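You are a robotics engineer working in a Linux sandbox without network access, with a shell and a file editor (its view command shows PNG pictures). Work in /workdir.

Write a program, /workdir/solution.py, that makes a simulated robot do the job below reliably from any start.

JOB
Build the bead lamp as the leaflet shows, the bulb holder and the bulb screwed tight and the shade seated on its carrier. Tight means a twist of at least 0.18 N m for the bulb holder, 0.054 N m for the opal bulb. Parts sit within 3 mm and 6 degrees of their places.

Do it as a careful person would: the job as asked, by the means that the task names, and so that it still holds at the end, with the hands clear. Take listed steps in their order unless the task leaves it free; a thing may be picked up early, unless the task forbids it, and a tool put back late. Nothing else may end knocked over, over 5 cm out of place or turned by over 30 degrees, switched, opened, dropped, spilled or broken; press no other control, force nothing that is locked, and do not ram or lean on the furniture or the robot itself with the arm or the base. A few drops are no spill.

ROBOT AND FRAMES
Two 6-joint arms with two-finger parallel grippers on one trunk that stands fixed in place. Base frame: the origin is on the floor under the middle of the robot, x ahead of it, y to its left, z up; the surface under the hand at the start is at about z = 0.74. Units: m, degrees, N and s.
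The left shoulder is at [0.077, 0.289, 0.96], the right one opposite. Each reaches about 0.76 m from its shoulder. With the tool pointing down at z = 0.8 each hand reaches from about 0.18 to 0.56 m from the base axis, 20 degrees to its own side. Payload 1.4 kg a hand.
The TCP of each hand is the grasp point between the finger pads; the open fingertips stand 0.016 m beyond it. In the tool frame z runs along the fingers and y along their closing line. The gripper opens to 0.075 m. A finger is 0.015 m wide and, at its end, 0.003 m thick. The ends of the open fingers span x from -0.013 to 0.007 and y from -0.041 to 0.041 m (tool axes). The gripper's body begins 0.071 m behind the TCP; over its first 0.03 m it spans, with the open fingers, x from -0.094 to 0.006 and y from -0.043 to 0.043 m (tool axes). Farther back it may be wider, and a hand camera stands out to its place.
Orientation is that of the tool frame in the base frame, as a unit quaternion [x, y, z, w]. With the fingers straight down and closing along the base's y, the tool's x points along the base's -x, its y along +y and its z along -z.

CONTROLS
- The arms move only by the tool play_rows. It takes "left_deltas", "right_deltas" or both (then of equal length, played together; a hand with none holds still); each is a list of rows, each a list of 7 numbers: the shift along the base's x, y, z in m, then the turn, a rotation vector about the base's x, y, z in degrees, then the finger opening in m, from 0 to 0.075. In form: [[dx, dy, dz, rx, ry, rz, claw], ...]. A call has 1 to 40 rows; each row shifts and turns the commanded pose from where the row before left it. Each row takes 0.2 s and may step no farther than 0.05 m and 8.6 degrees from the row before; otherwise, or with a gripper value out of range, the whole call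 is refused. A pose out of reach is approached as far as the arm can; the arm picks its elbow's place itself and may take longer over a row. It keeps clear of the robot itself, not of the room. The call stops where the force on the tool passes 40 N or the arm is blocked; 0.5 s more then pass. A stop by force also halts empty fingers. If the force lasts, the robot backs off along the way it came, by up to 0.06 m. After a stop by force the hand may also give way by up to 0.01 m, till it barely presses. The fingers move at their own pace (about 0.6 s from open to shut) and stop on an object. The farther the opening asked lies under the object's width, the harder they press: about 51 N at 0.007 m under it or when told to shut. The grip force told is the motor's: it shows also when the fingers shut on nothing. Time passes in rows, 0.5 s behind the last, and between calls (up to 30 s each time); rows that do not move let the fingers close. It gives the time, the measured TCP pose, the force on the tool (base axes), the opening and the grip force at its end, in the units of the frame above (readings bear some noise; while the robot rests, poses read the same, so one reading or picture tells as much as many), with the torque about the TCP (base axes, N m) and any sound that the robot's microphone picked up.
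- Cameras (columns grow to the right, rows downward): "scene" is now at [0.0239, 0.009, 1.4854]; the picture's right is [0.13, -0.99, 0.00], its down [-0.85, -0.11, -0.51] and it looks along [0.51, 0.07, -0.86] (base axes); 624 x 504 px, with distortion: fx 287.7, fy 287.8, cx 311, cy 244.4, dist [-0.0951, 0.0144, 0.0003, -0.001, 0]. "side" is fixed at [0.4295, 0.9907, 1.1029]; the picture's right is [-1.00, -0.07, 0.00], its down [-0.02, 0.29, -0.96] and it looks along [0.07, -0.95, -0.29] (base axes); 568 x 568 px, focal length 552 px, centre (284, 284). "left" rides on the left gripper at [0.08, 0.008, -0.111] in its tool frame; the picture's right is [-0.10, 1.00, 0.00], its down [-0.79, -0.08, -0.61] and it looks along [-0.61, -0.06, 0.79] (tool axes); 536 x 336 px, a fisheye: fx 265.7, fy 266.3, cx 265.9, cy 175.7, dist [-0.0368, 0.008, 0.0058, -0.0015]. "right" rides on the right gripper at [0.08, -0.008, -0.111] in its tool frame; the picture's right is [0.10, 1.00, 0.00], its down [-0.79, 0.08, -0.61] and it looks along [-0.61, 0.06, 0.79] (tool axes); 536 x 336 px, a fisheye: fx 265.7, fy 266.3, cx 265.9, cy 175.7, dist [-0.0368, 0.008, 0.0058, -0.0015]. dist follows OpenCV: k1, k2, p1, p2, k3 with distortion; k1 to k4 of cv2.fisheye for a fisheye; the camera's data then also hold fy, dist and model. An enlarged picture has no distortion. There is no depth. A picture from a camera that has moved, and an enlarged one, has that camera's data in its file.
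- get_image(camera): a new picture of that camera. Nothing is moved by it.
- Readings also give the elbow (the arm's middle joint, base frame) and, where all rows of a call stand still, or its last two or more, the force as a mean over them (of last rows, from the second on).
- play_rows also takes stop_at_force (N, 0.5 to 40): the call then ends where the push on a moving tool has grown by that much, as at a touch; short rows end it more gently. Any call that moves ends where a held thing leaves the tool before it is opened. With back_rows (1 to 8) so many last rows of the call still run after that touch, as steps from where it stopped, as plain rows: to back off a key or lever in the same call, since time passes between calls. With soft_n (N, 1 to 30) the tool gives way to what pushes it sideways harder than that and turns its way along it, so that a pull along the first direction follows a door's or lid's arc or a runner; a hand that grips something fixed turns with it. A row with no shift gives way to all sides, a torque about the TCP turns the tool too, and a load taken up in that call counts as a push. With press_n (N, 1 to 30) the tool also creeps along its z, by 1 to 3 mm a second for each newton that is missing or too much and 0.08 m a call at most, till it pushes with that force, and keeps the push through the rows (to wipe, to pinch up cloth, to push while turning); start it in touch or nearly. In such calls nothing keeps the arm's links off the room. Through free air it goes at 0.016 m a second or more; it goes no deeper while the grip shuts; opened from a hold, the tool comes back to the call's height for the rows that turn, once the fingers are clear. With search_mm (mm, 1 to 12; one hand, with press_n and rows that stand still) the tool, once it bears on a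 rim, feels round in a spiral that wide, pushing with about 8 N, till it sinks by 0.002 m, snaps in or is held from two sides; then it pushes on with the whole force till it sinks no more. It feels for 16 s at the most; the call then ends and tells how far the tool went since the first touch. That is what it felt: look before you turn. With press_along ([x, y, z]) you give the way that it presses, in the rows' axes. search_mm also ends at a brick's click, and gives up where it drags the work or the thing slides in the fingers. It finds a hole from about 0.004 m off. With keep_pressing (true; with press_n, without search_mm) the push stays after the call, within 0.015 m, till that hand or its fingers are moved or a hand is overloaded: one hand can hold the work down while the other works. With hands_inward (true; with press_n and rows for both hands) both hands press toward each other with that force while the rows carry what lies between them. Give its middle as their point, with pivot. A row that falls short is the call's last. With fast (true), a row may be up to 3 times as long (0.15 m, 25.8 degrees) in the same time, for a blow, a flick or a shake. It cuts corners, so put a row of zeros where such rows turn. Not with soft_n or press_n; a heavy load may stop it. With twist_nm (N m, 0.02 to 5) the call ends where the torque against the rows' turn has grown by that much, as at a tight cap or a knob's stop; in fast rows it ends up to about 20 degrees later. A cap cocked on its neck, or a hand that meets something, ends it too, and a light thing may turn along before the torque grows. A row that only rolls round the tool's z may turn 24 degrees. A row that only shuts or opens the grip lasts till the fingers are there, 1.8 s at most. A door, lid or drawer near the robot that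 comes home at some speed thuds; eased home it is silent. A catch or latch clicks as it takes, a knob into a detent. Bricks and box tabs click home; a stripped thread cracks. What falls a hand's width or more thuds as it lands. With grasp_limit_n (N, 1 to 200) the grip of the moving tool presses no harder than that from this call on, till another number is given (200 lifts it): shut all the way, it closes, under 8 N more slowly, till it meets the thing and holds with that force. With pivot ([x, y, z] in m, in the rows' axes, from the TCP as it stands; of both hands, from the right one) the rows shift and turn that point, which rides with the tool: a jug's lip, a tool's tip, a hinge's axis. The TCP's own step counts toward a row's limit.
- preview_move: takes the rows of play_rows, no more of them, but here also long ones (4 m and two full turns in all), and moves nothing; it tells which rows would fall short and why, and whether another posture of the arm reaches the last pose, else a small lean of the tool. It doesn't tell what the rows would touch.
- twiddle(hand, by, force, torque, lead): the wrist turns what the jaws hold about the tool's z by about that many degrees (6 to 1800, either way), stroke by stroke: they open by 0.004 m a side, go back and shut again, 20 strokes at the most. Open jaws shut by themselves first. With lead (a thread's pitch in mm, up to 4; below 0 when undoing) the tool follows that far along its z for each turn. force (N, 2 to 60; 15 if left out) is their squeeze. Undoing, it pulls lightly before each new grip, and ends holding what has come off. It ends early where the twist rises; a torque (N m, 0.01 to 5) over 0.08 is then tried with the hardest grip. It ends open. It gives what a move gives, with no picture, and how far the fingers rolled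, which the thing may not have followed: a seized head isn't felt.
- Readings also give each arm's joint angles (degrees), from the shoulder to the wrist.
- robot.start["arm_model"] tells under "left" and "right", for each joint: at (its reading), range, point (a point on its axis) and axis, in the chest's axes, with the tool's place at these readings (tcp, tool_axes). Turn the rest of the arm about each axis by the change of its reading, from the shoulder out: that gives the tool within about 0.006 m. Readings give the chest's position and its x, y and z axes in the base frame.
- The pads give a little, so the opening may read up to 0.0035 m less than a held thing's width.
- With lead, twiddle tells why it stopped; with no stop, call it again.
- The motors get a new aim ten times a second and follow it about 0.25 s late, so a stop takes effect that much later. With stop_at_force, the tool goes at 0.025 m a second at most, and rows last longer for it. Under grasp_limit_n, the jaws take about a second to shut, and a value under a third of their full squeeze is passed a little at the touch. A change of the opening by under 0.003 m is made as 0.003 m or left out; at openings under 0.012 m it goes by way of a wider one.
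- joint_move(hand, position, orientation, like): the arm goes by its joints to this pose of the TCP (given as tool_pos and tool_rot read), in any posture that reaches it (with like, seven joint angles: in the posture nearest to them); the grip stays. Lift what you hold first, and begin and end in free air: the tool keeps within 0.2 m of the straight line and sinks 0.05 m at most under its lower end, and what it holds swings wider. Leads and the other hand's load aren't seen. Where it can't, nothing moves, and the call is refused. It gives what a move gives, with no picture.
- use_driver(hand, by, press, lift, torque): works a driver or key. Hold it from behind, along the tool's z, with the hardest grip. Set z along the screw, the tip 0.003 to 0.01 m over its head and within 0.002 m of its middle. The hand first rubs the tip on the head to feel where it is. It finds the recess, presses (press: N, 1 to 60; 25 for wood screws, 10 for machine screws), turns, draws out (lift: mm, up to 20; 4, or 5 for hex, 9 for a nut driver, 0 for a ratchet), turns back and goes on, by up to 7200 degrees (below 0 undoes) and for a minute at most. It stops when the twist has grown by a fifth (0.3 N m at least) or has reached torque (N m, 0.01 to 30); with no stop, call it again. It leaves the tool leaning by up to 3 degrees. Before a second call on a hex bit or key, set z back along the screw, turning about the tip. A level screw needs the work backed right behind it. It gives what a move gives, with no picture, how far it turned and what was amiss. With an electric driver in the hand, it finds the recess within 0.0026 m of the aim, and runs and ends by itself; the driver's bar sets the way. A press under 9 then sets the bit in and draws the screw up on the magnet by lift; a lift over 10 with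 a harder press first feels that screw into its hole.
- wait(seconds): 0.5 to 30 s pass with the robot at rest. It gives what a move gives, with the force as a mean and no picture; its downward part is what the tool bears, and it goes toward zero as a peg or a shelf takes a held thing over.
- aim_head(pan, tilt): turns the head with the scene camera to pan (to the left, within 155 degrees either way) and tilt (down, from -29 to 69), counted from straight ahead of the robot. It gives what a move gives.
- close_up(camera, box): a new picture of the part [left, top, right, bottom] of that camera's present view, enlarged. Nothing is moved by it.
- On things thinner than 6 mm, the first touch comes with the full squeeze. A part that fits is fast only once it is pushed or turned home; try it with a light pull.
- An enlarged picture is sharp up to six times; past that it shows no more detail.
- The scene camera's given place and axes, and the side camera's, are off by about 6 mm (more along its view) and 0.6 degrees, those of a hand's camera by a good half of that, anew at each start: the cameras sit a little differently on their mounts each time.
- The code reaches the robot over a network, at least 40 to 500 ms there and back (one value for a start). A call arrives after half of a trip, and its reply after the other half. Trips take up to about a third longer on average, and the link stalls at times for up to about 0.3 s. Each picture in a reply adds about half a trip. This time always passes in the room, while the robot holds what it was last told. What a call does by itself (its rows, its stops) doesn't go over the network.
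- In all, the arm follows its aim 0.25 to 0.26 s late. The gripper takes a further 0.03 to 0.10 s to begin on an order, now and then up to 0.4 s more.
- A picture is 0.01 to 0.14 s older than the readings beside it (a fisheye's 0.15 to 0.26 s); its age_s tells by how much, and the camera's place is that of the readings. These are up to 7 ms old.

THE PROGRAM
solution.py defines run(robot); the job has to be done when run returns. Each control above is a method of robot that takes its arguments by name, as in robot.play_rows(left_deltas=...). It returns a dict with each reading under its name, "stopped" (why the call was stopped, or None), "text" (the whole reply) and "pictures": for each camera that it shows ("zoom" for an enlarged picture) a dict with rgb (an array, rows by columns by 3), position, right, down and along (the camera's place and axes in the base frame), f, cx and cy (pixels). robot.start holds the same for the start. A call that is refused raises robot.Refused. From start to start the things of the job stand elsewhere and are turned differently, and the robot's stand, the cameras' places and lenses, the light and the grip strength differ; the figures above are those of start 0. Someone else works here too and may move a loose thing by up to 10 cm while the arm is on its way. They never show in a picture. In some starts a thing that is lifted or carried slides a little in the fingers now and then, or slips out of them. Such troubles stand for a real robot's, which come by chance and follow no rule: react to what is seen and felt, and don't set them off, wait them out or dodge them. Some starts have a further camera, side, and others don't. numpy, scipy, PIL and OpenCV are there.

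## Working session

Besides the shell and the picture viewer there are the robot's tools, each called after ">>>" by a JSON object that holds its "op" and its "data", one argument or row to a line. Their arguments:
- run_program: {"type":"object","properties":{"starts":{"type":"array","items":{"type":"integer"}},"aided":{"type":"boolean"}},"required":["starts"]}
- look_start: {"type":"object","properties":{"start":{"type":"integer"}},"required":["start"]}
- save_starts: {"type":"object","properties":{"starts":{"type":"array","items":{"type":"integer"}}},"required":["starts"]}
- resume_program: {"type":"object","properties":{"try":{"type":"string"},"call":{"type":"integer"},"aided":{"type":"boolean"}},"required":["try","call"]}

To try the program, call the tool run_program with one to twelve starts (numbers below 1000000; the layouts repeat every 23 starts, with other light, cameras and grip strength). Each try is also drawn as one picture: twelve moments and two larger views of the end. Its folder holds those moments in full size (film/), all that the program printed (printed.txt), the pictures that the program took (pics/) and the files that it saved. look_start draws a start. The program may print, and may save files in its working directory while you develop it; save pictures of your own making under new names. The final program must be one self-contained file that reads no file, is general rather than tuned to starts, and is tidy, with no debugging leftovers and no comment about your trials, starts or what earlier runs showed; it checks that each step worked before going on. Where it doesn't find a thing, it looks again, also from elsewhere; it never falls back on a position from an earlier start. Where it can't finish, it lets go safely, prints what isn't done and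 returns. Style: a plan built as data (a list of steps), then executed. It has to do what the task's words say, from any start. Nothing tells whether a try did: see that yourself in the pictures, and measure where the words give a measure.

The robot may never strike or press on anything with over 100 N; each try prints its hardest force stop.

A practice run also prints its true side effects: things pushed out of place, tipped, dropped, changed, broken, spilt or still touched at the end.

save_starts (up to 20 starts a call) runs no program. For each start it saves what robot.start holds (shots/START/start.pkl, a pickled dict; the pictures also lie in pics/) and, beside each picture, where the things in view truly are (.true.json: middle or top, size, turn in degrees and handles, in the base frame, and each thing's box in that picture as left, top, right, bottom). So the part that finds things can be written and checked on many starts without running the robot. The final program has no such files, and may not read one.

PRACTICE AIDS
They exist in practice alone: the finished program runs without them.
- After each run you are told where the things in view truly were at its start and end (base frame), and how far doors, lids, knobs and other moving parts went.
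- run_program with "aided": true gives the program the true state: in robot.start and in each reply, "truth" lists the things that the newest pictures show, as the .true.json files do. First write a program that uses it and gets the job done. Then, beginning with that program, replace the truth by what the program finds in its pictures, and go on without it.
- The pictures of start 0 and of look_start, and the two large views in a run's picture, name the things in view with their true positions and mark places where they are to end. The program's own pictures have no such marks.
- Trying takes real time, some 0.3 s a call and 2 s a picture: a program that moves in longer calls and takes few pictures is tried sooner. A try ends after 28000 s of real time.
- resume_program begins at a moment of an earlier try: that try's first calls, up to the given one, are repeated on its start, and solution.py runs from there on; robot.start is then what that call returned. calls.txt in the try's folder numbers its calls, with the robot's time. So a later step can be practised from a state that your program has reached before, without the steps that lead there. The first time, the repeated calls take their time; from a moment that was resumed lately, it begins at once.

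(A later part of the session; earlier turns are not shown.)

```bash
cd /workdir; cat src/d_fit.py src/e_arm.py
```

```text
from c_shapes import *


def outline(view, thing, others=(), spacing=5.0, most=90):
    """Visible edge points of a thing: world points, pixels, outward normals, colour names."""
    M = inv(view.T) @ thing.T
    eye = inv(M)[:3, 3]
    found = []
    for piece in thing.pieces:
        if piece.colour is None or piece.facing is not None and piece.facing @ unit(eye - piece.middle) < 0.2:
            continue
        Pc = apply(M, piece.points)
        if Pc[:, 2].min() < 0.012:
            continue
        ring = cv2.convexHull((1000 * Pc[:, :2] / Pc[:, 2:]).astype(np.float32), returnPoints=False)[:, 0]
        ring = np.r_[ring, ring[0]]
        uv = view.pixels(Pc[ring])
        length = np.r_[0, np.cumsum(np.linalg.norm(np.diff(uv, axis=0), axis=1) + 1e-9)]
        count = int(np.clip(length[-1] / spacing, 8, most))
        s = (np.arange(count) + 0.37) * length[-1] / count
        P, before, after = (np.stack([np.interp(s + d, length, piece.points[ring, k], period=length[-1])
                                      for k in range(3)], 1) for d in (0, -1.5, 1.5))
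        tangent = view.pixels(apply(M, after)) - view.pixels(apply(M, before))
        normal = tangent[:, ::-1] * [1, -1] / (np.linalg.norm(tangent, axis=1, keepdims=True) + 1e-9)
        keep = view.inside(view.pixels(apply(M, P)), 4)
        for other in thing.pieces:
            if other is not piece and other.facing is None:
                mark = piece.facing is not None
                keep &= ~other.hides(eye, P + 0.002 * piece.facing if mark else P, -0.0001 if mark else 0.0004)
        found.append((P[keep], normal[keep], np.full(keep.sum(), piece.colour, object)))
    if not found:
        return np.zeros((0, 3)), np.zeros((0, 2)), np.zeros((0, 2)), np.zeros(0, object)
    P, normal, colour = (np.concatenate(part) for part in zip(*found))
    P = apply(thing.T, P)
    keep = np.ones(len(P), bool)
    rays = P - view.T[:3, 3]
    rays /= np.linalg.norm(rays, axis=1, keepdims=True)
    for other in others:
        if other is thing:
            continue
        back = inv(other.T)
        for piece in other.pieces:
            if piece.facing is None:
                towards = apply(other.T, piece.middle) - view.T[:3, 3]
                near = keep & (towards @ towards - (rays @ towards) ** 2 < (piece.radius + 0.004) ** 2)
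                if near.any():
                    margin = 0.0015 if piece.colour in ("robot", None) else 0.0005
                    keep[near] = ~piece.hides(apply(back, view.T[:3, 3]), apply(back, P[near]), margin)
    return P[keep], view.project(P[keep]), normal[keep], colour[keep]


def sample(image, uv):
    uv = uv.astype(np.float32)
    flat = uv.reshape(len(uv), -1, 2)
    out = cv2.remap(image, flat[..., 0], flat[..., 1], cv2.INTER_LINEAR, borderMode=cv2.BORDER_REPLICATE)
    return out.reshape(uv.shape[:-1] + image.shape[2:])


def snap(view, uv, normal, colour, reach, gain, gloss=0.0):
    """For each edge point: the offset (px) of the likeliest edge along its normal, and its quality.

    gain is the picture's scale (px per m) there. The thing's own colour
    is looked for just inside the edge; with gloss it may mirror others."""
    inset = max(3, int(0.0017 * gain))
    half = int(reach) + inset + 4
    s = np.arange(-half, half + 1.0)
    tangent = normal[:, ::-1] * [1, -1]
    line = uv[:, None] + s[None, :, None] * normal[:, None]
    colours = np.mean([sample(view.image, line + k * tangent[:, None]) for k in (-2, -1, 0, 1, 2)], 0)
    slope = ndimage.gaussian_filter1d(colours, 1.0, axis=1, order=1)
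    slope = slope / colours.mean(1, keepdims=True) @ TONES
    edge = np.where((colour == "hole")[:, None], slope[..., 0].clip(0), np.linalg.norm(slope, axis=2))
    within = view.tones(np.roll(ndimage.uniform_filter1d(colours, 3, axis=1), inset, axis=1))
    quality = edge / (edge + EDGE)
    for name in set(colour):
        quality[colour == name] *= likeness(within[colour == name], name).clip(gloss * (name != "hole"))
    peak = (edge >= np.roll(edge, 1, 1)) & (edge > np.roll(edge, -1, 1)) & (np.abs(s) <= reach + 0.5)
    best = np.argmax(peak * quality * np.exp(-0.5 * (s / reach) ** 2), 1).clip(1, 2 * half - 1)
    rows = np.arange(len(uv))
    a, b, c = (edge[rows, best + k] for k in (-1, 0, 1))
    offset = s[best] + np.clip(0.5 * (a - c) / np.minimum(a - 2 * b + c, -1e-9), -0.5, 0.5)
    return offset, (peak * quality)[rows, best]


def slide(view, uv, normal, colour, reach):
    """The shift (px) of a whole outline that fits the picture best, and its score."""
    k = 1.5 ** max(0, math.ceil(math.log(reach / 20, 1.5)))
    n = int(reach / k) + 1
    size = (2 * n + 1, 2 * n + 1)
    total = np.zeros(size)
    step = max(1, len(uv) // 120)
    for p, d, name in zip(((uv + 0.5) / k - 0.5)[::step], normal[::step], colour[::step]):
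        ex, ey = (cv2.getRectSubPix(view.map(k, kind), size, tuple(p)) for kind in "xy")
        across, along = (np.linalg.norm(ex * a + ey * b, axis=2) for a, b in (d, (-d[1], d[0])))
        edge = np.maximum(across - along, 0)
        total += edge / (edge + EDGE) * cv2.getRectSubPix(view.map(k, name), size, tuple(p - 2 * d))
    total /= len(uv[::step])
    gy, gx = np.mgrid[-n:n + 1, -n:n + 1]
    i = np.argmax(total * (1 - 0.15 * (gx * gx + gy * gy) / n ** 2))
    return np.array([gx.flat[i], gy.flat[i]]) * k, total.flat[i]


class Free:
    """Views and things that may shift and turn together about a point, with this covariance."""

    def __init__(self, members, point, cov):
        self.members, self.point, self.cov = members, np.array(point, float), cov
        self.basis = np.linalg.cholesky(cov + 1e-14 * np.eye(6))
        self.x = np.zeros(6)

    def move(self, dx):
        self.x += dx
        step = self.basis @ dx
        for member in self.members:
            member.T = shifted(turned(member.T, rot(step[3:]), self.point), step[:3])
        self.point = self.point + step[:3]


def spread(shift, turn, axes=np.eye(3)):
    """The covariance of a pose that is unsure by so many m and degrees along the axes."""
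    basis = np.kron(np.eye(2), axes) * np.r_[np.broadcast_to(shift, 3), np.radians(np.broadcast_to(turn, 3))]
    return basis @ basis.T


def edge_rows(view, thing, frees, P, normal):
    """How the edge points move along their normals (px) with each freedom."""
    uv = view.project(P)
    g = np.stack([((view.project(P + 1e-5 * e) - uv) * normal).sum(1) for e in np.eye(3)], 1) / 1e-5
    rows = []
    for free in frees:
        sign = any(m is thing for m in free.members) - any(m is view for m in free.members)
        rows.append(sign * np.c_[g, np.cross(P - free.point, g)] @ free.basis)
    return np.hstack(rows), np.linalg.norm(g, axis=1)


def fit(pairs, frees, others=(), search=0.0, reaches=(0.004, 0.002, 0.001, 0.0006)):
    """Move the freedoms till each (view, thing) pair's outline lies on the picture's edges.

    With search (m), each outline is first slid to its best place that near. Gives for
    each pair the share of its outline that was met, and the number of its points."""
    for reach in ([search] if search else []) + list(reaches):
        sliding = search and reach == search
        J, swell, r, w, scale, spans = [], [], [], [], [], []
        for view, thing in pairs:
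            P, uv, normal, colour = outline(view, thing, others)
            spans.append(len(P) if len(P) >= 8 else 0)
            if not spans[-1]:
                continue
            rows, gain = edge_rows(view, thing, frees, P, normal)
            gain = np.median(gain)
            blur = np.array([min(BLUR.get(name, 0.0) * gain, 2.5) for name in colour])
            if sliding:
                shift, score = slide(view, uv, normal, colour, reach * gain)
                offset, quality = normal @ shift, np.full(len(P), score)
                width = max(2.0, 0.15 * reach * gain)
            else:
                pixels = float(np.clip(reach * gain, 2.5, 40))
                gloss = 0.7 if thing.name in BEADS and view.f / gain < 0.18 else 0.0
                offset, quality = snap(view, uv, normal, colour, pixels, gain, gloss)
                offset += 0.5 * blur * (thing.name in BEADS)
                width = pixels / 3
            noise = np.hypot(math.hypot(0.35, 0.00012 * gain), 0.7 * blur) * max(1.0, math.sqrt(len(P) / 25))
            J.append(rows)
            swell.append(np.c_[colour != "hole", 3 * (colour == "hole")] * math.hypot(0.2, 0.00025 * gain))
            r.append(offset)
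            w.append(np.c_[quality, noise ** -2])
            scale.append(np.hypot(width, blur))
        if not J:
            return [(0.0, 0)] * len(pairs)
        J, r, w, scale = np.hstack([np.vstack(J), block_diag(*swell)]), np.concatenate(r), np.vstack(w), np.concatenate(scale)
        x = np.concatenate([free.x for free in frees] + [np.zeros(2 * len(swell))])
        dx = np.zeros(len(x))
        for widen in (8, 4, 2, 1, 1, 0.7) if sliding else (2, 1, 1, 0.7):
            weight = w[:, 0] ** 2 * w[:, 1] / (1 + ((r - J @ dx) / (scale * widen)) ** 2) ** 2
            H = (J.T * weight) @ J + np.eye(len(x))
            dx = np.linalg.solve(H, (J.T * weight) @ r - x)
        cov = np.linalg.inv(H)
        for i, free in enumerate(frees):
            free.move(dx[6 * i:6 * i + 6])
            free.cov = free.basis @ cov[6 * i:6 * i + 6, 6 * i:6 * i + 6] @ free.basis.T
    met = (w[:, 0] > 0.3) & (np.abs(r - J @ dx) < np.maximum(1.2 * scale, 1.0))
    return [(float(part.mean()) if len(part) else 0.0, len(part)) for part in np.split(met, np.cumsum(spans)[:-1])]


def ranked(views, thing, poses, others, search, inertia=0.0):
    """The poses in the order of how well the thing's outline, slid by up to search (m), fits the views.

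    With inertia, those that are turned least from its present pose are preferred."""
    scores, trial = -inertia * np.linalg.norm(rotvec(poses[:, :3, :3] @ thing.T[:3, :3].T), axis=1), copy.copy(thing)
    others = [other for other in others if other.name != thing.name]
    for view in views:
        gain = view.f / np.linalg.norm(apply(poses[0], thing.middle) - view.T[:3, 3])
        view = view.cut(apply(poses, thing.dots).reshape(-1, 3), 1.5 * search * gain + 12)
        for i, trial.T in enumerate(poses):
            P, uv, normal, colour = outline(view, trial, others, max(4.0, 0.003 * gain))
            if len(P) >= 10:
                scores[i] += (slide(view, uv, normal, colour, max(2.0, search * gain))[1] - 0.25) * len(P)
    return poses[np.argsort(-scores)]
from d_fit import *

UPPER_ARM, FOREARM, WRIST = np.array([0, 0, 0.264]), np.array([0.245, 0, 0.06]), np.array([0.074, 0, 0])
TOOL = np.array([0.044, 0, 0.1663])
TOOL_AXES = np.array([[0, 0, 1], [0, 1, 0], [-1, 0, 0.0]])
LOWEST, HIGHEST = np.radians([[-110, -60, -66, -85, -76, -114], [110, 112, 76, 85, 76, 114]])
FRICTION = np.radians([0.22, 0.58, 0.38, 0.33, 0.42, 0.42])
STIFFNESS = np.array([80, 80, 80, 9, 10, 10.0])
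OPEN = 0.075


def chain(q):
    """Tool poses for joint angles q, with a point on and the direction of each joint's axis.

    All is counted from the point of the first axis that lies level with the shoulder."""
    R1 = about(UP, q[..., 0])
    R2, R3, R4 = (R1 @ about(Y, q[..., 1:k].sum(-1)) for k in (2, 3, 4))
    R5 = R4 @ about(UP, q[..., 4])
    R = R5 @ about(X, q[..., 5]) @ TOOL_AXES
    shoulder = 0.02 * R1[..., 0]
    elbow = shoulder + R2 @ UPPER_ARM
    cuff = elbow + R3 @ FOREARM
    wrist = cuff + R4 @ WRIST
    points = np.stack([0 * wrist, shoulder, elbow, cuff, wrist, wrist], -2)
    axes = np.stack([R1[..., 2], R1[..., 1], R1[..., 1], R1[..., 1], R4[..., 2], R5[..., 0]], -2)
    return pose(R, wrist + R @ TOOL), points, axes


def joints(T):
    """The joint angles of tool poses; those out of reach come with a straight elbow."""
    wrist = T[..., :3, 3] - T[..., :3, :3] @ TOOL
    q1 = np.arctan2(wrist[..., 1], wrist[..., 0])
    Q = about(UP, -q1) @ T[..., :3, :3] @ TOOL_AXES.T
    pitch = np.arctan2(-Q[..., 2, 0], Q[..., 0, 0])
    out = np.hypot(wrist[..., 0], wrist[..., 1]) - 0.02 - WRIST[0] * np.cos(pitch)
    up = wrist[..., 2] + WRIST[0] * np.sin(pitch)
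    a, b = UPPER_ARM[2], np.linalg.norm(FOREARM)
    bend = np.arccos(np.clip((out * out + up * up - a * a - b * b) / (2 * a * b), -1, 1))
    q2 = np.arctan2(out, up) - np.arctan2(b * np.sin(bend), a + b * np.cos(bend))
    q3 = bend - math.atan2(FOREARM[0], FOREARM[2])
    return np.stack([q1, q2, q3, pitch - q2 - q3, np.arcsin(np.clip(Q[..., 1, 0], -1, 1)),
                     np.arctan2(-Q[..., 1, 2], Q[..., 1, 1])], -1)


def levers(q):
    """The lever (m) of the hand's weight about each joint."""
    T, points, axes = chain(q)
    middle = T[..., :3, 3] + T[..., :3, :3] @ [-0.03, 0, -0.085]
    return (np.cross(middle[..., None, :] - points, -UP) * axes).sum(-1)


class Calibration:
    """A Kalman filter for how an arm truly stands against what its motors read.

    Its rows: the base's and the tool's misplacement, and for each joint an offset,
    a sag under weight, a backlash, and a rest that holds only near the last look."""

    SPREAD = np.array([[0.009, 0.009, 0.007, 0.015, 0.02, 0.015],
                       [0.0015, 0.0015, 0.0015, 0.007, 0.007, 0.007],
                       np.radians([1.5, 1.5, 1.5, 1.8, 1.8, 3.0]),
                       np.radians([0.0, 2.0, 2.0, 3.0, 3.0, 3.0]),
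                       np.radians([0.1, 0.05, 0.05, 0.06, 0.08, 0.1]),
                       np.radians([0.1, 0.1, 0.12, 0.18, 0.18, 0.2])])

    def __init__(self, origin):
        self.origin, self.strain = origin, 1.0
        self.x = np.zeros((6, 6))
        self.x[4, 0] = -math.radians(0.2)
        self.P = np.diag(self.SPREAD.ravel() ** 2)

    @property
    def base(self):
        return self.origin @ pose(rot(self.x[0, 3:]), self.x[0, :3])

    @property
    def tool(self):
        return pose(rot(self.x[1, 3:]), self.x[1, :3])

    def errors(self, q, sense):
        """How far the links stand from the motors, which last turned in this sense."""
        return self.x[2] + self.x[3] * levers(q) + self.x[4] * sense + self.x[5]

    def angles(self, motors, sense):
        return motors + self.errors(motors + self.errors(motors, sense), sense)

    def forward(self, q):
        return self.base @ chain(q)[0] @ self.tool

    def inverse(self, T):
        return joints(inv(self.base) @ T @ inv(self.tool))

    def rates(self, q, sense):
        """How the tool shifts and turns with each of the filter's values."""
        T, points, axes = chain(q)
        turns = np.r_[np.cross(axes, T[:3, 3] - points).T, axes.T]
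        base = np.eye(6)
        base[:3, 3:] = np.cross(np.eye(3), T[:3, 3]).T
        H = np.hstack([base, np.kron(np.eye(2), T[:3, :3]), turns, turns * levers(q), turns * sense, turns])
        return np.kron(np.eye(2), self.base[:3, :3]) @ H

    def age(self, travel):
        """Let the local rest fade as the joints travel so many radians."""
        keep = np.ones((6, 6))
        keep[5] = math.exp(-travel / 0.5 - 0.03)
        self.x *= keep
        keep = keep.ravel()
        self.P = self.P * np.outer(keep, keep) + np.diag((1 - keep ** 2) * (self.strain * self.SPREAD.ravel()) ** 2)

    def burden(self, heavy):
        """Put the bending under a heavy load down to the local rest, or forget it again."""
        self.strain = 5.0 if heavy else 1.0
        self.age(np.inf)

    def doubt(self, motors, sense):
        H = self.rates(self.angles(motors, sense), sense)
        return H @ self.P @ H.T

    def learn(self, motors, sense, T, cov):
        """Take in that the tool was seen at T, with this remaining covariance."""
        H = self.rates(self.angles(motors, sense), sense)
        S = H @ self.P @ H.T
        K = self.P @ H.T @ np.linalg.inv(S)
        for _ in range(3):
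            self.x += (K @ gap(self.forward(self.angles(motors, sense)), T)).reshape(6, 6)
        self.P = self.P - K @ (S - cov) @ K.T


def finger_pieces(opening):
    """The gripper in tool axes: sections (z, x from, x to, thickness) in mm."""
    sections = [(16.9, -5.8, 3.1, 0.1), (13, -12.2, 6.7, 0.2), (-28, -39.3, 8.4, 10),
                (-46, -60, 8.4, 17.7), (-54, -94, 8.4, 21), (-71, -94, 8.4, 26)]
    pieces = [prism([(-94, -71), (8, -71), (8, -101), (-94, -101)], -45, 45, None),
              prism([(-80, -101), (-8, -101), (-8, -220), (-80, -220)], -38, 38, None)]
    for side in (1, -1):
        for part, colour in ((sections[:3], "robot"), (sections[2:4], "robot"), (sections[3:], None)):
            points = [[x, side * (500 * opening + 0.9 + y), z] for z, low, high, thick in part
                      for x, y in ((low, 0), (high, 0), (high, thick), (low, 2.5))]
            pieces.append(Piece(np.array(points) / 1000, colour))
    return pieces


class Arm:
    """One arm: where it truly is, what it holds, and its moves."""

    def __init__(self, robot, side):
        start = robot.start
        self.robot, self.side = robot, side
        chest = pose(Rotation.from_matrix(np.array(start["chest axes"]).T).as_matrix(), start["chest position"])
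        points = start["arm_model"][side]["point"]
        self.origin = chest @ pose(p=[points[0][0], points[0][1], points[1][2]])
        self.model = Calibration(self.origin)
        self.read(start)
        self.command, self.sense, self.bias = self.motors.copy(), np.zeros(6), np.zeros(6)
        self.claw, self.push = OPEN, np.zeros(6)
        self.mount = inv(self.reading) @ View(start["pictures"][side]).T
        self.held, self.grip, self.width = None, None, 0.0
        self.tone = None

    def read(self, reply):
        self.reading = pose(Rotation.from_quat(reply[self.side + "_tool_rot"]).as_matrix(),
                            reply[self.side + "_tool_pos"])
        self.motors = joints(inv(self.origin) @ self.reading)
        self.opening, self.twist = reply[self.side + "_opening"], reply[self.side + "_moment"][2]

    @property
    def q(self):
        return self.model.angles(self.motors, self.sense)

    @property
    def T(self):
        return self.model.forward(self.q)

    def solve(self, T):
        """Joint angles for tool poses, and the room (radians) that they leave to the joints' ends."""
        q = self.model.inverse(T)
        motors = q - self.model.x[2]
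        return q, np.minimum(motors - LOWEST, HIGHEST - motors).min(-1)

    def nearest(self, T):
        """Joint angles within the joints' ranges that take the TCP to these poses, the tool leaning if it must."""
        low, high = LOWEST + self.model.x[2] + 0.02, HIGHEST + self.model.x[2] - 0.02
        q, goal = np.clip(self.model.inverse(T), low, high), inv(self.model.base) @ T @ inv(self.model.tool)
        for _ in range(4):
            now, points, axes = chain(q)
            J = np.concatenate([np.cross(axes, now[..., None, :3, 3] - points), 0.03 * axes], -1)
            J *= ((q > low) & (q < high))[..., None]
            turn = rotvec(goal[..., :3, :3] @ np.swapaxes(now[..., :3, :3], -1, -2))
            miss = np.concatenate([goal[..., :3, 3] - now[..., :3, 3], 0.03 * turn], -1)
            step = np.linalg.solve(J @ np.swapaxes(J, -1, -2) + 1e-4 * np.eye(6), J @ miss[..., None])
            q = np.clip(q + step[..., 0], low, high)
        return q

    @property
    def hand(self):
        return Thing("hand", finger_pieces(self.opening), self.T)

    @property
    def links(self):
        points = apply(self.model.base, chain(self.q)[1][:5])
        cube = 0.05 * np.array(list(itertools.product((-1, 1), repeat=3)))
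        return Thing("links", [Piece(np.vstack([a + cube, b + cube]), None) for a, b in zip(points, points[1:])])

    def carry(self):
        if self.held is not None:
            self.held.T = self.T @ self.grip

    def square_grip(self):
        """Set the held part midway between the pads and, unless they hold a globe, square to their closing line."""
        if self.held is not None:
            globe, axis = self.held.name == "bulb", self.grip[:3, 2]
            point = apply(self.grip, (GLOBE if globe else -self.grip[:3, 3] @ axis) * UP)
            R = np.eye(3) if globe else turn_onto(axis, unit(axis * [1, 0, 1]))
            self.grip = shifted(turned(self.grip, R, point), -point[1] * Y)
            self.carry()

    def play(self, commands, rest=0, **options):
        """Send the motors through these angles, then stand for rest rows. Gives why it stopped."""
        commands = np.vstack([self.command] + list(commands))
        commands = np.vstack([commands] + [commands[-1]] * rest)
        T, rows = self.origin @ chain(commands)[0], []
        for A, B in zip(T, T[1:]):
            step = gap(A, B) * [1, 1, 1, 180 / np.pi, 180 / np.pi, 180 / np.pi]
            parts = int(max(np.linalg.norm(step[:3]) / 0.049, np.linalg.norm(step[3:]) / 8.5)) + 1
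            rows += [np.r_[step / parts, self.claw].round(6)] * parts
        before, stopped = self.motors, None
        for part in np.array_split(rows, math.ceil(len(rows) / 40)):
            reply = self.robot.play_rows(**{self.side + "_deltas": part.tolist()}, **options)
            self.read(reply)
            stopped = reply["stopped"]
            if stopped:
                break
        self.command = self.motors if stopped else commands[-1]
        self.model.age(np.abs(self.motors - before).max())
        self.carry()
        if self.held is not None and (self.opening < self.width - 0.008 or "left the tool" in (stopped or "")):
            thing, self.held = self.held, None
            raise Trouble("the %s slipped out of the fingers" % thing.name)
        return stopped

    def jacobian(self, q, point=None):
        """How a point of the tool (the TCP if none) shifts and the tool turns with each joint."""
        T, points, axes = chain(q)
        point = T[:3, 3] if point is None else apply(inv(self.model.base), point)
        return np.kron(np.eye(2), self.model.base[:3, :3]) @ np.r_[np.cross(axes, point - points).T, axes.T]

    def follow(self, path, pace=1.0, push=None, free=True, rest=1, **options):
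        """Move along a path of true joint angles, leading the motors by their friction and backlash.

        push is the force and torque that the tool comes to exert on the way. In free
        air the motors' lag at the end is noted, to be allowed for in the next move."""
        path = np.vstack([self.q, path])
        T = chain(path)[0]
        rows = np.max([np.linalg.norm(np.diff(T[:, :3, 3], axis=0), axis=1) / 0.036,
                       np.linalg.norm(rotvec(T[1:, :3, :3] @ np.swapaxes(T[:-1, :3, :3], 1, 2)), axis=1) / 0.1,
                       np.abs(np.diff(path, axis=0)).max(1) / 0.11], 0) / pace
        rows = np.r_[0, np.cumsum(rows + 1e-9)]
        old, new = self.push, self.push if push is None else np.r_[push, np.zeros(6 - len(push))]
        count = int(max(rows[-1], np.linalg.norm(new - old) / 1.5))
        steps = np.ones(count + 1) if count < 2 else np.r_[0.5, np.ones(count), 0.5]
        times = np.cumsum(steps) / steps.sum()
        lag = self.command - self.motors - self.bias - old @ self.jacobian(path[0]) / STIFFNESS
        resting = (np.abs(lag) < 1.6 * FRICTION) & (old == new).all()
        aim, commands = path[0], []
        for time in times:
            q = np.array([np.interp(time * rows[-1], rows, path[:, j]) for j in range(6)])
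            moves = (q - aim) * self.sense > np.where(resting, 0.0005, 0)
            moves |= np.abs(q - aim) > 0.0022
            resting &= ~moves
            self.sense, aim = np.where(moves, np.sign(q - aim), self.sense), np.where(moves, q, aim)
            lead = FRICTION * self.sense + (old + time * (new - old)) @ self.jacobian(q) / STIFFNESS
            commands.append(np.where(resting, self.command, aim - self.model.errors(aim, self.sense) + self.bias + lead))
        self.push = new
        stopped = self.play(commands, rest, **options)
        if free and not stopped:
            error = self.command - self.motors - lead - self.bias
            bias = self.bias + np.where(resting, 0, error - np.clip(error / 2, -0.0025, 0.0025))
            self.bias = np.clip(bias, -0.02, 0.02)
            if np.abs(path[-1] - path[0]).max() > 0.3:
                self.command = self.command - (bias - self.bias)
        return stopped

    def move(self, T, pace=0.5, **options):
        """Move the tool straight to a pose."""
        q, spare = self.solve(line(self.T, T, 12)[1:])
        if spare.min() < -0.045:
            raise Trouble("a place is out of the %s arm's reach" % self.side)
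        return self.follow(q, pace, **options)

    def back_off(self, by):
        self.follow(self.nearest(line(self.T, backed(self.T, by), 6)[1:]), 0.5, np.zeros(3), rest=2)

    def settle(self, T, within=0.0007, point=None):
        """Bring a point of the tool over its place at pose T. Each joint that moves adds
        an error of its own, so as few as will do are moved."""
        weights = np.array([1, 1, 0.3, 0.04, 0.04, 0.015])
        point = pose(p=np.zeros(3) if point is None else apply(inv(self.T), point))
        for _ in range(5):
            q, now = self.q, self.T @ point
            miss = weights * gap(now, T @ point)
            if np.linalg.norm(miss) < within:
                break
            if np.linalg.norm(miss) > 0.005:
                self.move(T, 0.4)
                continue
            J = weights[:, None] * self.jacobian(q, now[:3, 3])
            best, step = 0.8 * miss @ miss, None
            for used in itertools.product((0, 1), repeat=6):
                noise = (J * used * 0.3 * (FRICTION + 0.003)) ** 2
                dq = np.linalg.solve((J * used).T @ (J * used) + 1e-5 * np.eye(6), (J * used).T @ miss)
                expected = ((miss - J @ dq) ** 2).sum() + noise.sum()
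                if expected < best:
                    best, step = expected, dq
            if step is None:
                break
            self.follow([q + step], 0.3)

    def set_claw(self, opening, force=None):
        self.claw = float(np.clip(opening, 0, OPEN))
        return self.play([], 1, **({"grasp_limit_n": force} if force else {}))
```

```bash
cd /workdir; cat src/f_room.py src/g_look.py
```

```text
from e_arm import *

READY = np.radians([0, -15, -15, 80, 0, 0])
PARKED = {"left": np.radians([55, -15, 22, 80, 0, 0]), "right": np.radians([-40, -15, 22, 80, 0, 0])}


def hand_balls(opening):
    """Balls (x, y, z, radius) in tool axes that cover a hand with the room it should keep."""
    finger = [(-5, 1, 15.5, 2.5), (2.5, 1, 15.5, 2.5), (-11.5, 1.5, 12, 2.5), (5.5, 1.5, 12, 2.5), (-3, 2, 4, 3),
              (-19, 2.5, 0, 4), (5, 3, -2, 4.5), (-30, 3, -14, 5), (-11, 4, -14, 6), (3, 5, -17, 7), (-42, 4, -28, 6),
              (-19, 6, -32, 8), (1, 8, -34, 9), (-56, 6, -44, 8), (-28, 9, -50, 11), (0, 13, -52, 12),
              (-73, 6, -53, 8), (-89, 3, -57, 7), (-89, 16, -57, 7), (-40, 15, -62, 12), (-2, 17, -66, 13)]
    balls = [(x, side * (500 * opening + y), z, r) for x, y, z, r in finger for side in (1, -1)]
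    balls += [(x, y, -82, 16) for x in np.linspace(-83, -4, 5) for y in np.linspace(-34, 34, 4)]
    balls += [(x, y, -72, 5) for x in (-93, 5) for y in (-42, -14, 14, 42)]
    balls += [(-44, y, -105, 40) for y in (-25, 25)] + [(-44, 0, -135, 45), (-44, 0, -170, 52)]
    balls += [(x, 0, -122, 19) for x in (10, 35, 60)] + [(89, y, -122, 24) for y in (-9, 9)]
    return np.array(balls) / 1000


def arm_balls(arm, q, opening):
    """Centres and radii of the balls that cover an arm in each of these postures."""
    T, points, _ = chain(q)
    hand = hand_balls(opening)
    links = [points[:, i] + t * (points[:, i + 1] - points[:, i])
             for i, t in ((1, 0.7), (2, 0), (2, 0.25), (2, 0.5), (2, 0.75), (3, 0), (3, 0.5))]
    centres = np.concatenate([apply(T @ arm.model.tool, hand[:, :3]), np.stack(links, 1)], 1)
    return apply(arm.model.base, centres), np.r_[hand[:, 3], [0.055] * len(links)]


class Room:
    """What stands where, and the arms' ways through it."""

    def __init__(self, robot):
        self.robot = robot
        self.arms = [Arm(robot, side) for side in ("right", "left")]
        self.things, self.lamp = {}, []
        self.fixtures = [Thing("trunk", [prism([(-200, 600), (165, 600), (165, 895), (-200, 895)], -420, 420, None),
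                                         prism([(-200, 895), (30, 895), (30, 1600), (-200, 1600)], -60, 60, None)])]
        self.front, self.head, self.site = 0.3, None, None
        self.random = np.random.default_rng(0)

    def other(self, arm):
        return self.arms[arm is self.arms[0]]

    def bearer(self, thing):
        return next((arm for arm in self.arms if arm.held is thing), None)

    def square_up(self):
        """Set the things flat on the table, and the lamp's parts on its axis: on their seats, unless still unscrewed."""
        for thing in self.standing():
            if thing not in self.lamp[1:]:
                axis = thing.axis if abs(thing.axis[2]) < 0.98 else np.sign(thing.axis[2]) * UP
                thing.T = grounded(thing, straightened(thing, axis, thing.at(0)))
        for thing in self.lamp[1:]:
            if thing.name != "shade":
                level = thing.level if thing.name in SCREWED and not thing.tight else LEVELS[thing.name][2]
                thing.T = straightened(thing, UP, self.lamp[0].at(level))
        for arm in self.arms:
            arm.square_grip()

    def standing(self):
        """The things that no hand holds."""
        return [t for t in self.things.values() if self.bearer(t) is None]

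    def clearance(self, arm, q, opening, load=None, things=None, floor=0.0):
        """The free room (m) round an arm in each posture. A load is a thing with its pose in tool axes.

        The table counts as that much farther off as floor says."""
        centres, radii = arm_balls(arm, q, opening)
        if load is not None:
            thing, grip = load
            centres = np.concatenate([centres, apply(arm.model.forward(q) @ grip, thing.dots)], 1)
            radii = np.r_[radii, np.zeros(len(thing.dots))]
        points = centres.reshape(-1, 3)
        free = np.minimum(points[:, 2] - TABLE + floor, 0.72 - np.abs(points[:, 1] - 0.07))
        low, high = points.min(0) - 0.1, points.max(0) + 0.1
        if things is None:
            things = [thing for thing in self.things.values() if thing is not arm.held]
        for thing in things + self.fixtures:
            if (thing.centre + thing.radius > low).all() and (thing.centre - thing.radius < high).all():
                free = np.minimum(free, thing.distance(points, 0.1))
        return (free.reshape(len(q), -1) - radii).min(1)

    def apart(self, arm, q, posture=None):
        """How far an arm in each posture stays from the other arm, as it stands or in the given posture."""
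        other = self.other(arm)
        mine, a = arm_balls(arm, q, arm.opening)
        theirs, b = arm_balls(other, (other.q if posture is None else posture)[None], other.opening)
        mine, a, theirs, b = mine[:, a > 0.011], a[a > 0.011], theirs[0, b > 0.011], b[b > 0.011]
        return (np.linalg.norm(mine[:, :, None] - theirs, axis=3) - a[:, None] - b).min((1, 2))

    def raised(self, arm, q, rise):
        T = arm.model.forward(q)
        out = (T[:3, 3] - arm.origin[:3, 3]) * [1, 1, 0]
        pull = np.clip(np.linalg.norm(out) - 0.38, -rise / 3, rise / 2)
        return np.clip(arm.solve(shifted(T, rise * UP - pull * unit(out)))[0], LOWEST + 0.06, HIGHEST - 0.06)

    def ways(self, arm, start, goal):
        """Lists of postures by way of which an arm might go, the simplest first."""
        yield [start, goal]
        for rise in (0.05, 0.1, 0.16, 0.24):
            a, b = self.raised(arm, start, rise), self.raised(arm, goal, rise)
            yield [start, self.raised(arm, (start + goal) / 2, rise), goal]
            yield [start, a, goal]
            yield [start, b, goal]
            yield [start, a, b, goal]
        a, b = (np.r_[q[0], READY[1:4], q[4:]] for q in (start, goal))
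        yield [start, a, b, goal]
        for _ in range(60):
            via = [self.raised(arm, q, self.random.uniform(0, 0.25)) + self.random.normal(0, 0.2, 6) for q in (start, goal)]
            yield [start, *np.clip(via, LOWEST + 0.06, HIGHEST - 0.06), goal]

    def route(self, arm, goal, upright=False):
        """A clear path of postures from where an arm is to the goal, or None."""
        load = None if arm.held is None else (arm.held, arm.grip)
        best, best_score = None, -1.0
        for way in self.ways(arm, arm.q, goal):
            path = np.vstack([np.linspace(a, b, int(np.abs(b - a).max() / 0.05) + 2) for a, b in zip(way, way[1:])])
            T = arm.model.forward(path)
            free = np.minimum(self.clearance(arm, path, arm.opening, load), self.apart(arm, path) - 0.02)
            ends = [min(0.7 * free[k], free[k] - 0.003) + 0.2 * np.linalg.norm(T[:, :3, 3] - T[k, :3, 3], axis=1)
                    for k in (0, -1)]
            score = (free - np.minimum(np.minimum(*ends), 0.028)).min()
            if upright:
                score = min(score, ((T @ arm.grip)[:, 2, 2].min() - 0.975) / 4)
            if score > best_score and free.min() > min(0.004, free[0] - 0.003, max(free[-1], 0.0) - 0.003):
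                best, best_score = path, score
            if best_score >= 0:
                break
        return best

    def travel(self, arm, goal, pace=1.0, upright=False):
        """Take an arm to a posture, round whatever is in its way."""
        path = self.route(arm, goal, upright)
        if path is None:
            raise Trouble("the %s arm has no clear way" % arm.side)
        stopped = arm.follow(path, pace)
        if stopped:
            raise Trouble("the %s arm was stopped on its way: %s" % (arm.side, stopped))

    def park(self, arm):
        if np.abs(arm.q - PARKED[arm.side]).max() > 0.15:
            self.travel(arm, PARKED[arm.side])
from f_room import *


def table_tone(view, room, hiding):
    """The table's own tones in a picture, or None where too little of it shows."""
    x, y = np.meshgrid(np.arange(room.front + 0.02, 0.85, 0.015), np.arange(-0.47, 0.66, 0.015))
    P = np.c_[x.ravel(), y.ravel(), np.full(x.size, TABLE)]
    P = P[view.inside(view.project(P), 8) & (apply(inv(view.T), P)[:, 2] > 0.04)]
    for thing in hiding:
        P = P[~thing.hides(view.T[:3, 3], P, 0.006)]
    if len(P) < 25:
        return None
    tones = np.log(sample(view.image, view.project(P))) @ TONES
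    return np.median(tones[tones[:, 0] > np.percentile(tones[:, 0], 75) - 0.45], 0).astype(np.float32)


def zoom_of(robot, view, box):
    """A new, enlarged picture of a part of a view."""
    zoom = View(robot.close_up(camera=view.name, box=[int(v) for v in box])["pictures"]["zoom"], view.name)
    zoom.T = view.T.copy()
    u, v = np.meshgrid(np.linspace(8, zoom.width - 8, 30), np.linspace(8, zoom.height - 8, 30))
    here = np.c_[u.ravel(), v.ravel()]
    there = view.pixels(np.c_[(here - zoom.centre) / zoom.focal, np.ones(len(here))])
    both = view.inside(there, 2)
    change = np.log(sample(zoom.image, here[both]) / sample(view.image, there[both])) @ TONES
    zoom.table = (view.table + np.median(change, 0)).astype(np.float32)
    return zoom


def enlarge(robot, view, points):
    """An enlarged picture of that part of a view which shows the points, or None if it shows none."""
    uv = view.project(points)
    size = np.array([view.width, view.height])
    low, high = np.clip(uv.min(0), 0, size), np.clip(uv.max(0), 0, size)
    if (high - low).min() < 2:
        return None
    half = np.minimum(max(0.58 * (high - low).max(), 0.09 * view.width), size / 2)
    middle = np.clip((low + high) / 2, half, size - half)
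    return zoom_of(robot, view, np.r_[middle - half, middle + half])


def resting(members, doubt):
    """The freedom of things on the table whose place is known within doubt (m)."""
    thing = members[0]
    turn = min(12.0, math.degrees(doubt / 0.025)) if len(members) == 1 else 0.3
    if abs(thing.axis[2]) > 0.98:
        return Free(members, thing.T[:3, 3], spread([doubt, doubt, 0.0002], [0.03, 0.03, turn]))
    return Free(members, thing.centre, spread([doubt, doubt, 0.0006], [0.7, 0.7, turn]))


def fitted(thing):
    """The freedom of a part on the lamp against the foot."""
    turn = math.degrees(thing.doubt / 0.025)
    tilt = turn if thing.name in ("holder", "bulb", "shade") else turn / 8
    side = thing.doubt if thing.name == "shade" else 0.0003
    return Free([thing], thing.T[:3, 3], spread([side, side, thing.doubt - 0.0007], [tilt, tilt, turn]))


def gripped(thing, T, slip):
    """The freedom of a thing that may have slipped so far (m) in the fingers of a tool at T."""
    slip += 0.0003
    turns = 3000 * slip if thing.name == "bulb" else [0.8, 2500 * slip, 0.8]
    return Free([thing], T[:3, 3], spread([slip, 0.0006, slip], turns, T[:3, :3]))


class Eye:
    """New pictures from an arm's camera, with how the arm stood. close gives points to be enlarged."""

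    def __init__(self, room, arm, close=None):
        self.arm, self.hand, self.state = arm, arm.hand, (arm.motors, arm.sense)
        view = View(room.robot.get_image(camera=arm.side)["pictures"][arm.side], arm.side)
        view.T = arm.T @ arm.mount
        tone = table_tone(view, room, list(room.things.values()) + room.fixtures[1:] + [a.hand for a in room.arms])
        view.table = arm.tone = tone if tone is not None else view.table if arm.tone is None else arm.tone
        zoom = None if close is None else enlarge(room.robot, view, close)
        self.views = [view] if zoom is None else [view, zoom]
        self.prior, self.free = arm.model.doubt(*self.state), None

    def find_mount(self):
        """Measure how the camera sits against its own open fingers."""
        view = self.views[0]
        free = Free([view], view.T[:3, 3], spread(0.002, 0.2))
        if fit([(view, self.hand)], [free], search=0.008, reaches=(0.003, 0.002, 0.001))[0][0] > 0.35:
            self.arm.mount = inv(self.hand.T) @ view.T
        view.T = self.hand.T @ self.arm.mount

    def learn(self):
        """Correct the arm and its grip by where the pictures were found to be taken from."""
        if self.free is not None:
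            self.arm.model.learn(*self.state, self.hand.T, self.free.cov)
        if self.arm.held is not None:
            self.arm.grip = inv(self.hand.T) @ self.arm.held.T


def with_cap(share, views, bulb, others):
    """The bulb's share, with its cap counting for half where that is in view: the globe fits at any turn."""
    met = []
    for view in views:
        _, uv, normal, colour = outline(view, bulb, others)
        cap, gain = colour == "steel", view.f / np.linalg.norm(bulb.at(0) - view.T[:3, 3])
        if cap.any():
            met += list(snap(view, uv[cap], normal[cap], colour[cap], max(2.5, 0.001 * gain), gain)[1] > 0.3)
    return share if len(met) < 12 else (share + np.mean(met)) / 2


def match(room, eyes, slip=0.0):
    """Move the cameras and the things in view till their outlines lie on the pictures' edges.

    slip (m) is how far a held thing may have moved in the fingers. Gives for each thing
    in view the share of its outline that was seen where it is now taken to be."""
    views = [view for eye in eyes for view in eye.views]
    hands = [eye.hand for eye in eyes] + [arm.hand for arm in room.arms if all(arm is not e.arm for e in eyes)]
    everything = list(room.things.values()) + hands + room.fixtures[1:]
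    pairs = [(v, t) for v in views for t in room.things.values() if len(outline(v, t, everything)[0]) >= 10]
    before = [(member, member.T) for member in views + everything]
    shares = {}
    for _ in range(3):
        for member, T in before:
            member.T = T
        seen, frees = {thing for _, thing in pairs}, []
        doubts = [thing.doubt for thing in seen] + [slip]
        for eye in eyes:
            held = [] if eye.arm.held is None else [eye.arm.held]
            eye.free = Free(eye.views + [eye.hand] + held, eye.hand.T[:3, 3], eye.prior)
            frees += [eye.free] + [gripped(thing, eye.hand.T, slip) for thing in held]
            doubts.append(math.sqrt(np.trace(eye.prior[:3, :3]) + 0.04 * np.trace(eye.prior[3:, 3:])))
        if not pairs:
            break
        lamp = [thing for thing in room.standing() if thing in room.lamp]
        frees += [resting([thing], thing.doubt) for thing in room.standing() if thing in seen and thing not in lamp]
        if seen.intersection(lamp):
            frees += [resting(lamp, lamp[0].doubt)] + [fitted(thing) for thing in lamp[1:] if thing in seen]
        search = min(2.5 * max(doubts), 0.04) if max(doubts) > 0.0028 else 0.0
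        reaches = (0.008, 0.004, 0.002, 0.001) if search > 0.02 else (0.004, 0.002, 0.001, 0.0006)
        result = dict(zip(pairs, fit(pairs, frees, everything, search, reaches)))
        for thing in seen:
            met = np.array([value for pair, value in result.items() if pair[1] is thing])
            shares[thing] = float(met[:, 0] @ met[:, 1] / max(1, met[:, 1].sum()))
        kept = [pair for pair in pairs if shares[pair[1]] > 0.4]
        if len(kept) == len(pairs):
            break
        pairs = kept
    for thing in shares:
        if thing.name == "bulb":
            shares[thing] = with_cap(shares[thing], views, thing, everything)
    return shares, everything


def swings(T, point, axes, span, step):
    """Pose T turned about a point by up to span degrees about each of the axes."""
    turns = itertools.product(np.radians(np.arange(-span, span + 1, step)), repeat=len(axes))
    R = rot(np.array(list(turns)) @ np.array(axes))
    return pose(R, point - R @ point) @ T


def guess(room, views, thing, others):
    """The likeliest other pose of a thing, from slipping in the fingers or turning where it rests."""
    arm, search, poses = room.bearer(thing), 0.012, thing.T[None]
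    if arm is not None and thing.name == "bulb":
        across = unit(np.cross(arm.T[:3, 1], thing.axis))
        poses = swings(thing.T, thing.at(GLOBE), [across, np.cross(across, thing.axis)], 64, 8)
        globe, *stem = thing.pieces
        thing, search = Thing("bulb", [Piece(globe.hull.points, None)] + stem, thing.T), 0.004
    elif arm is not None:
        poses = swings(thing.T, arm.T[:3, 3], [arm.T[:3, 1]], 36, 6)
    elif thing.name == "carrier":
        poses = swings(thing.T, thing.at(0), [UP], 45, 3)
    elif abs(thing.axis[2]) < 0.9:
        poses = swings(thing.T, thing.at(GLOBE) if thing.name == "bulb" else thing.centre, [UP], 48, 6)
    return ranked(views, thing, poses, others, search, 6.0)[0]


def look(room, arms, sought=None, close=None, slip=0.0):
    """Look through the arms' cameras and correct the arms, what they hold and the things in view.

    The sought thing is tried in other poses too. Gives the shares as match does."""
    room.square_up()
    eyes = [Eye(room, arm, close) for arm in arms]
    shares, everything = match(room, eyes, slip)
    if sought is not None and shares.get(sought, 1.0) < (0.8 if sought.name == "bulb" else 0.65):
        first = [(member, member.T) for member in everything + [v for eye in eyes for v in eye.views]]
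        sought.T, sought.doubt = guess(room, [eye.views[-1] for eye in eyes], sought, everything), 0.006
        again = match(room, eyes, max(slip, 0.005))[0]
        if again.get(sought, 0.0) > shares[sought]:
            shares = again
        else:
            for member, T in first:
                member.T = T
    for eye in eyes:
        eye.learn()
    for thing, share in shares.items():
        if share > 0.6 and min(np.linalg.norm(thing.centre - eye.views[0].T[:3, 3]) for eye in eyes) < 0.35:
            thing.doubt = 0.001
    return shares
```

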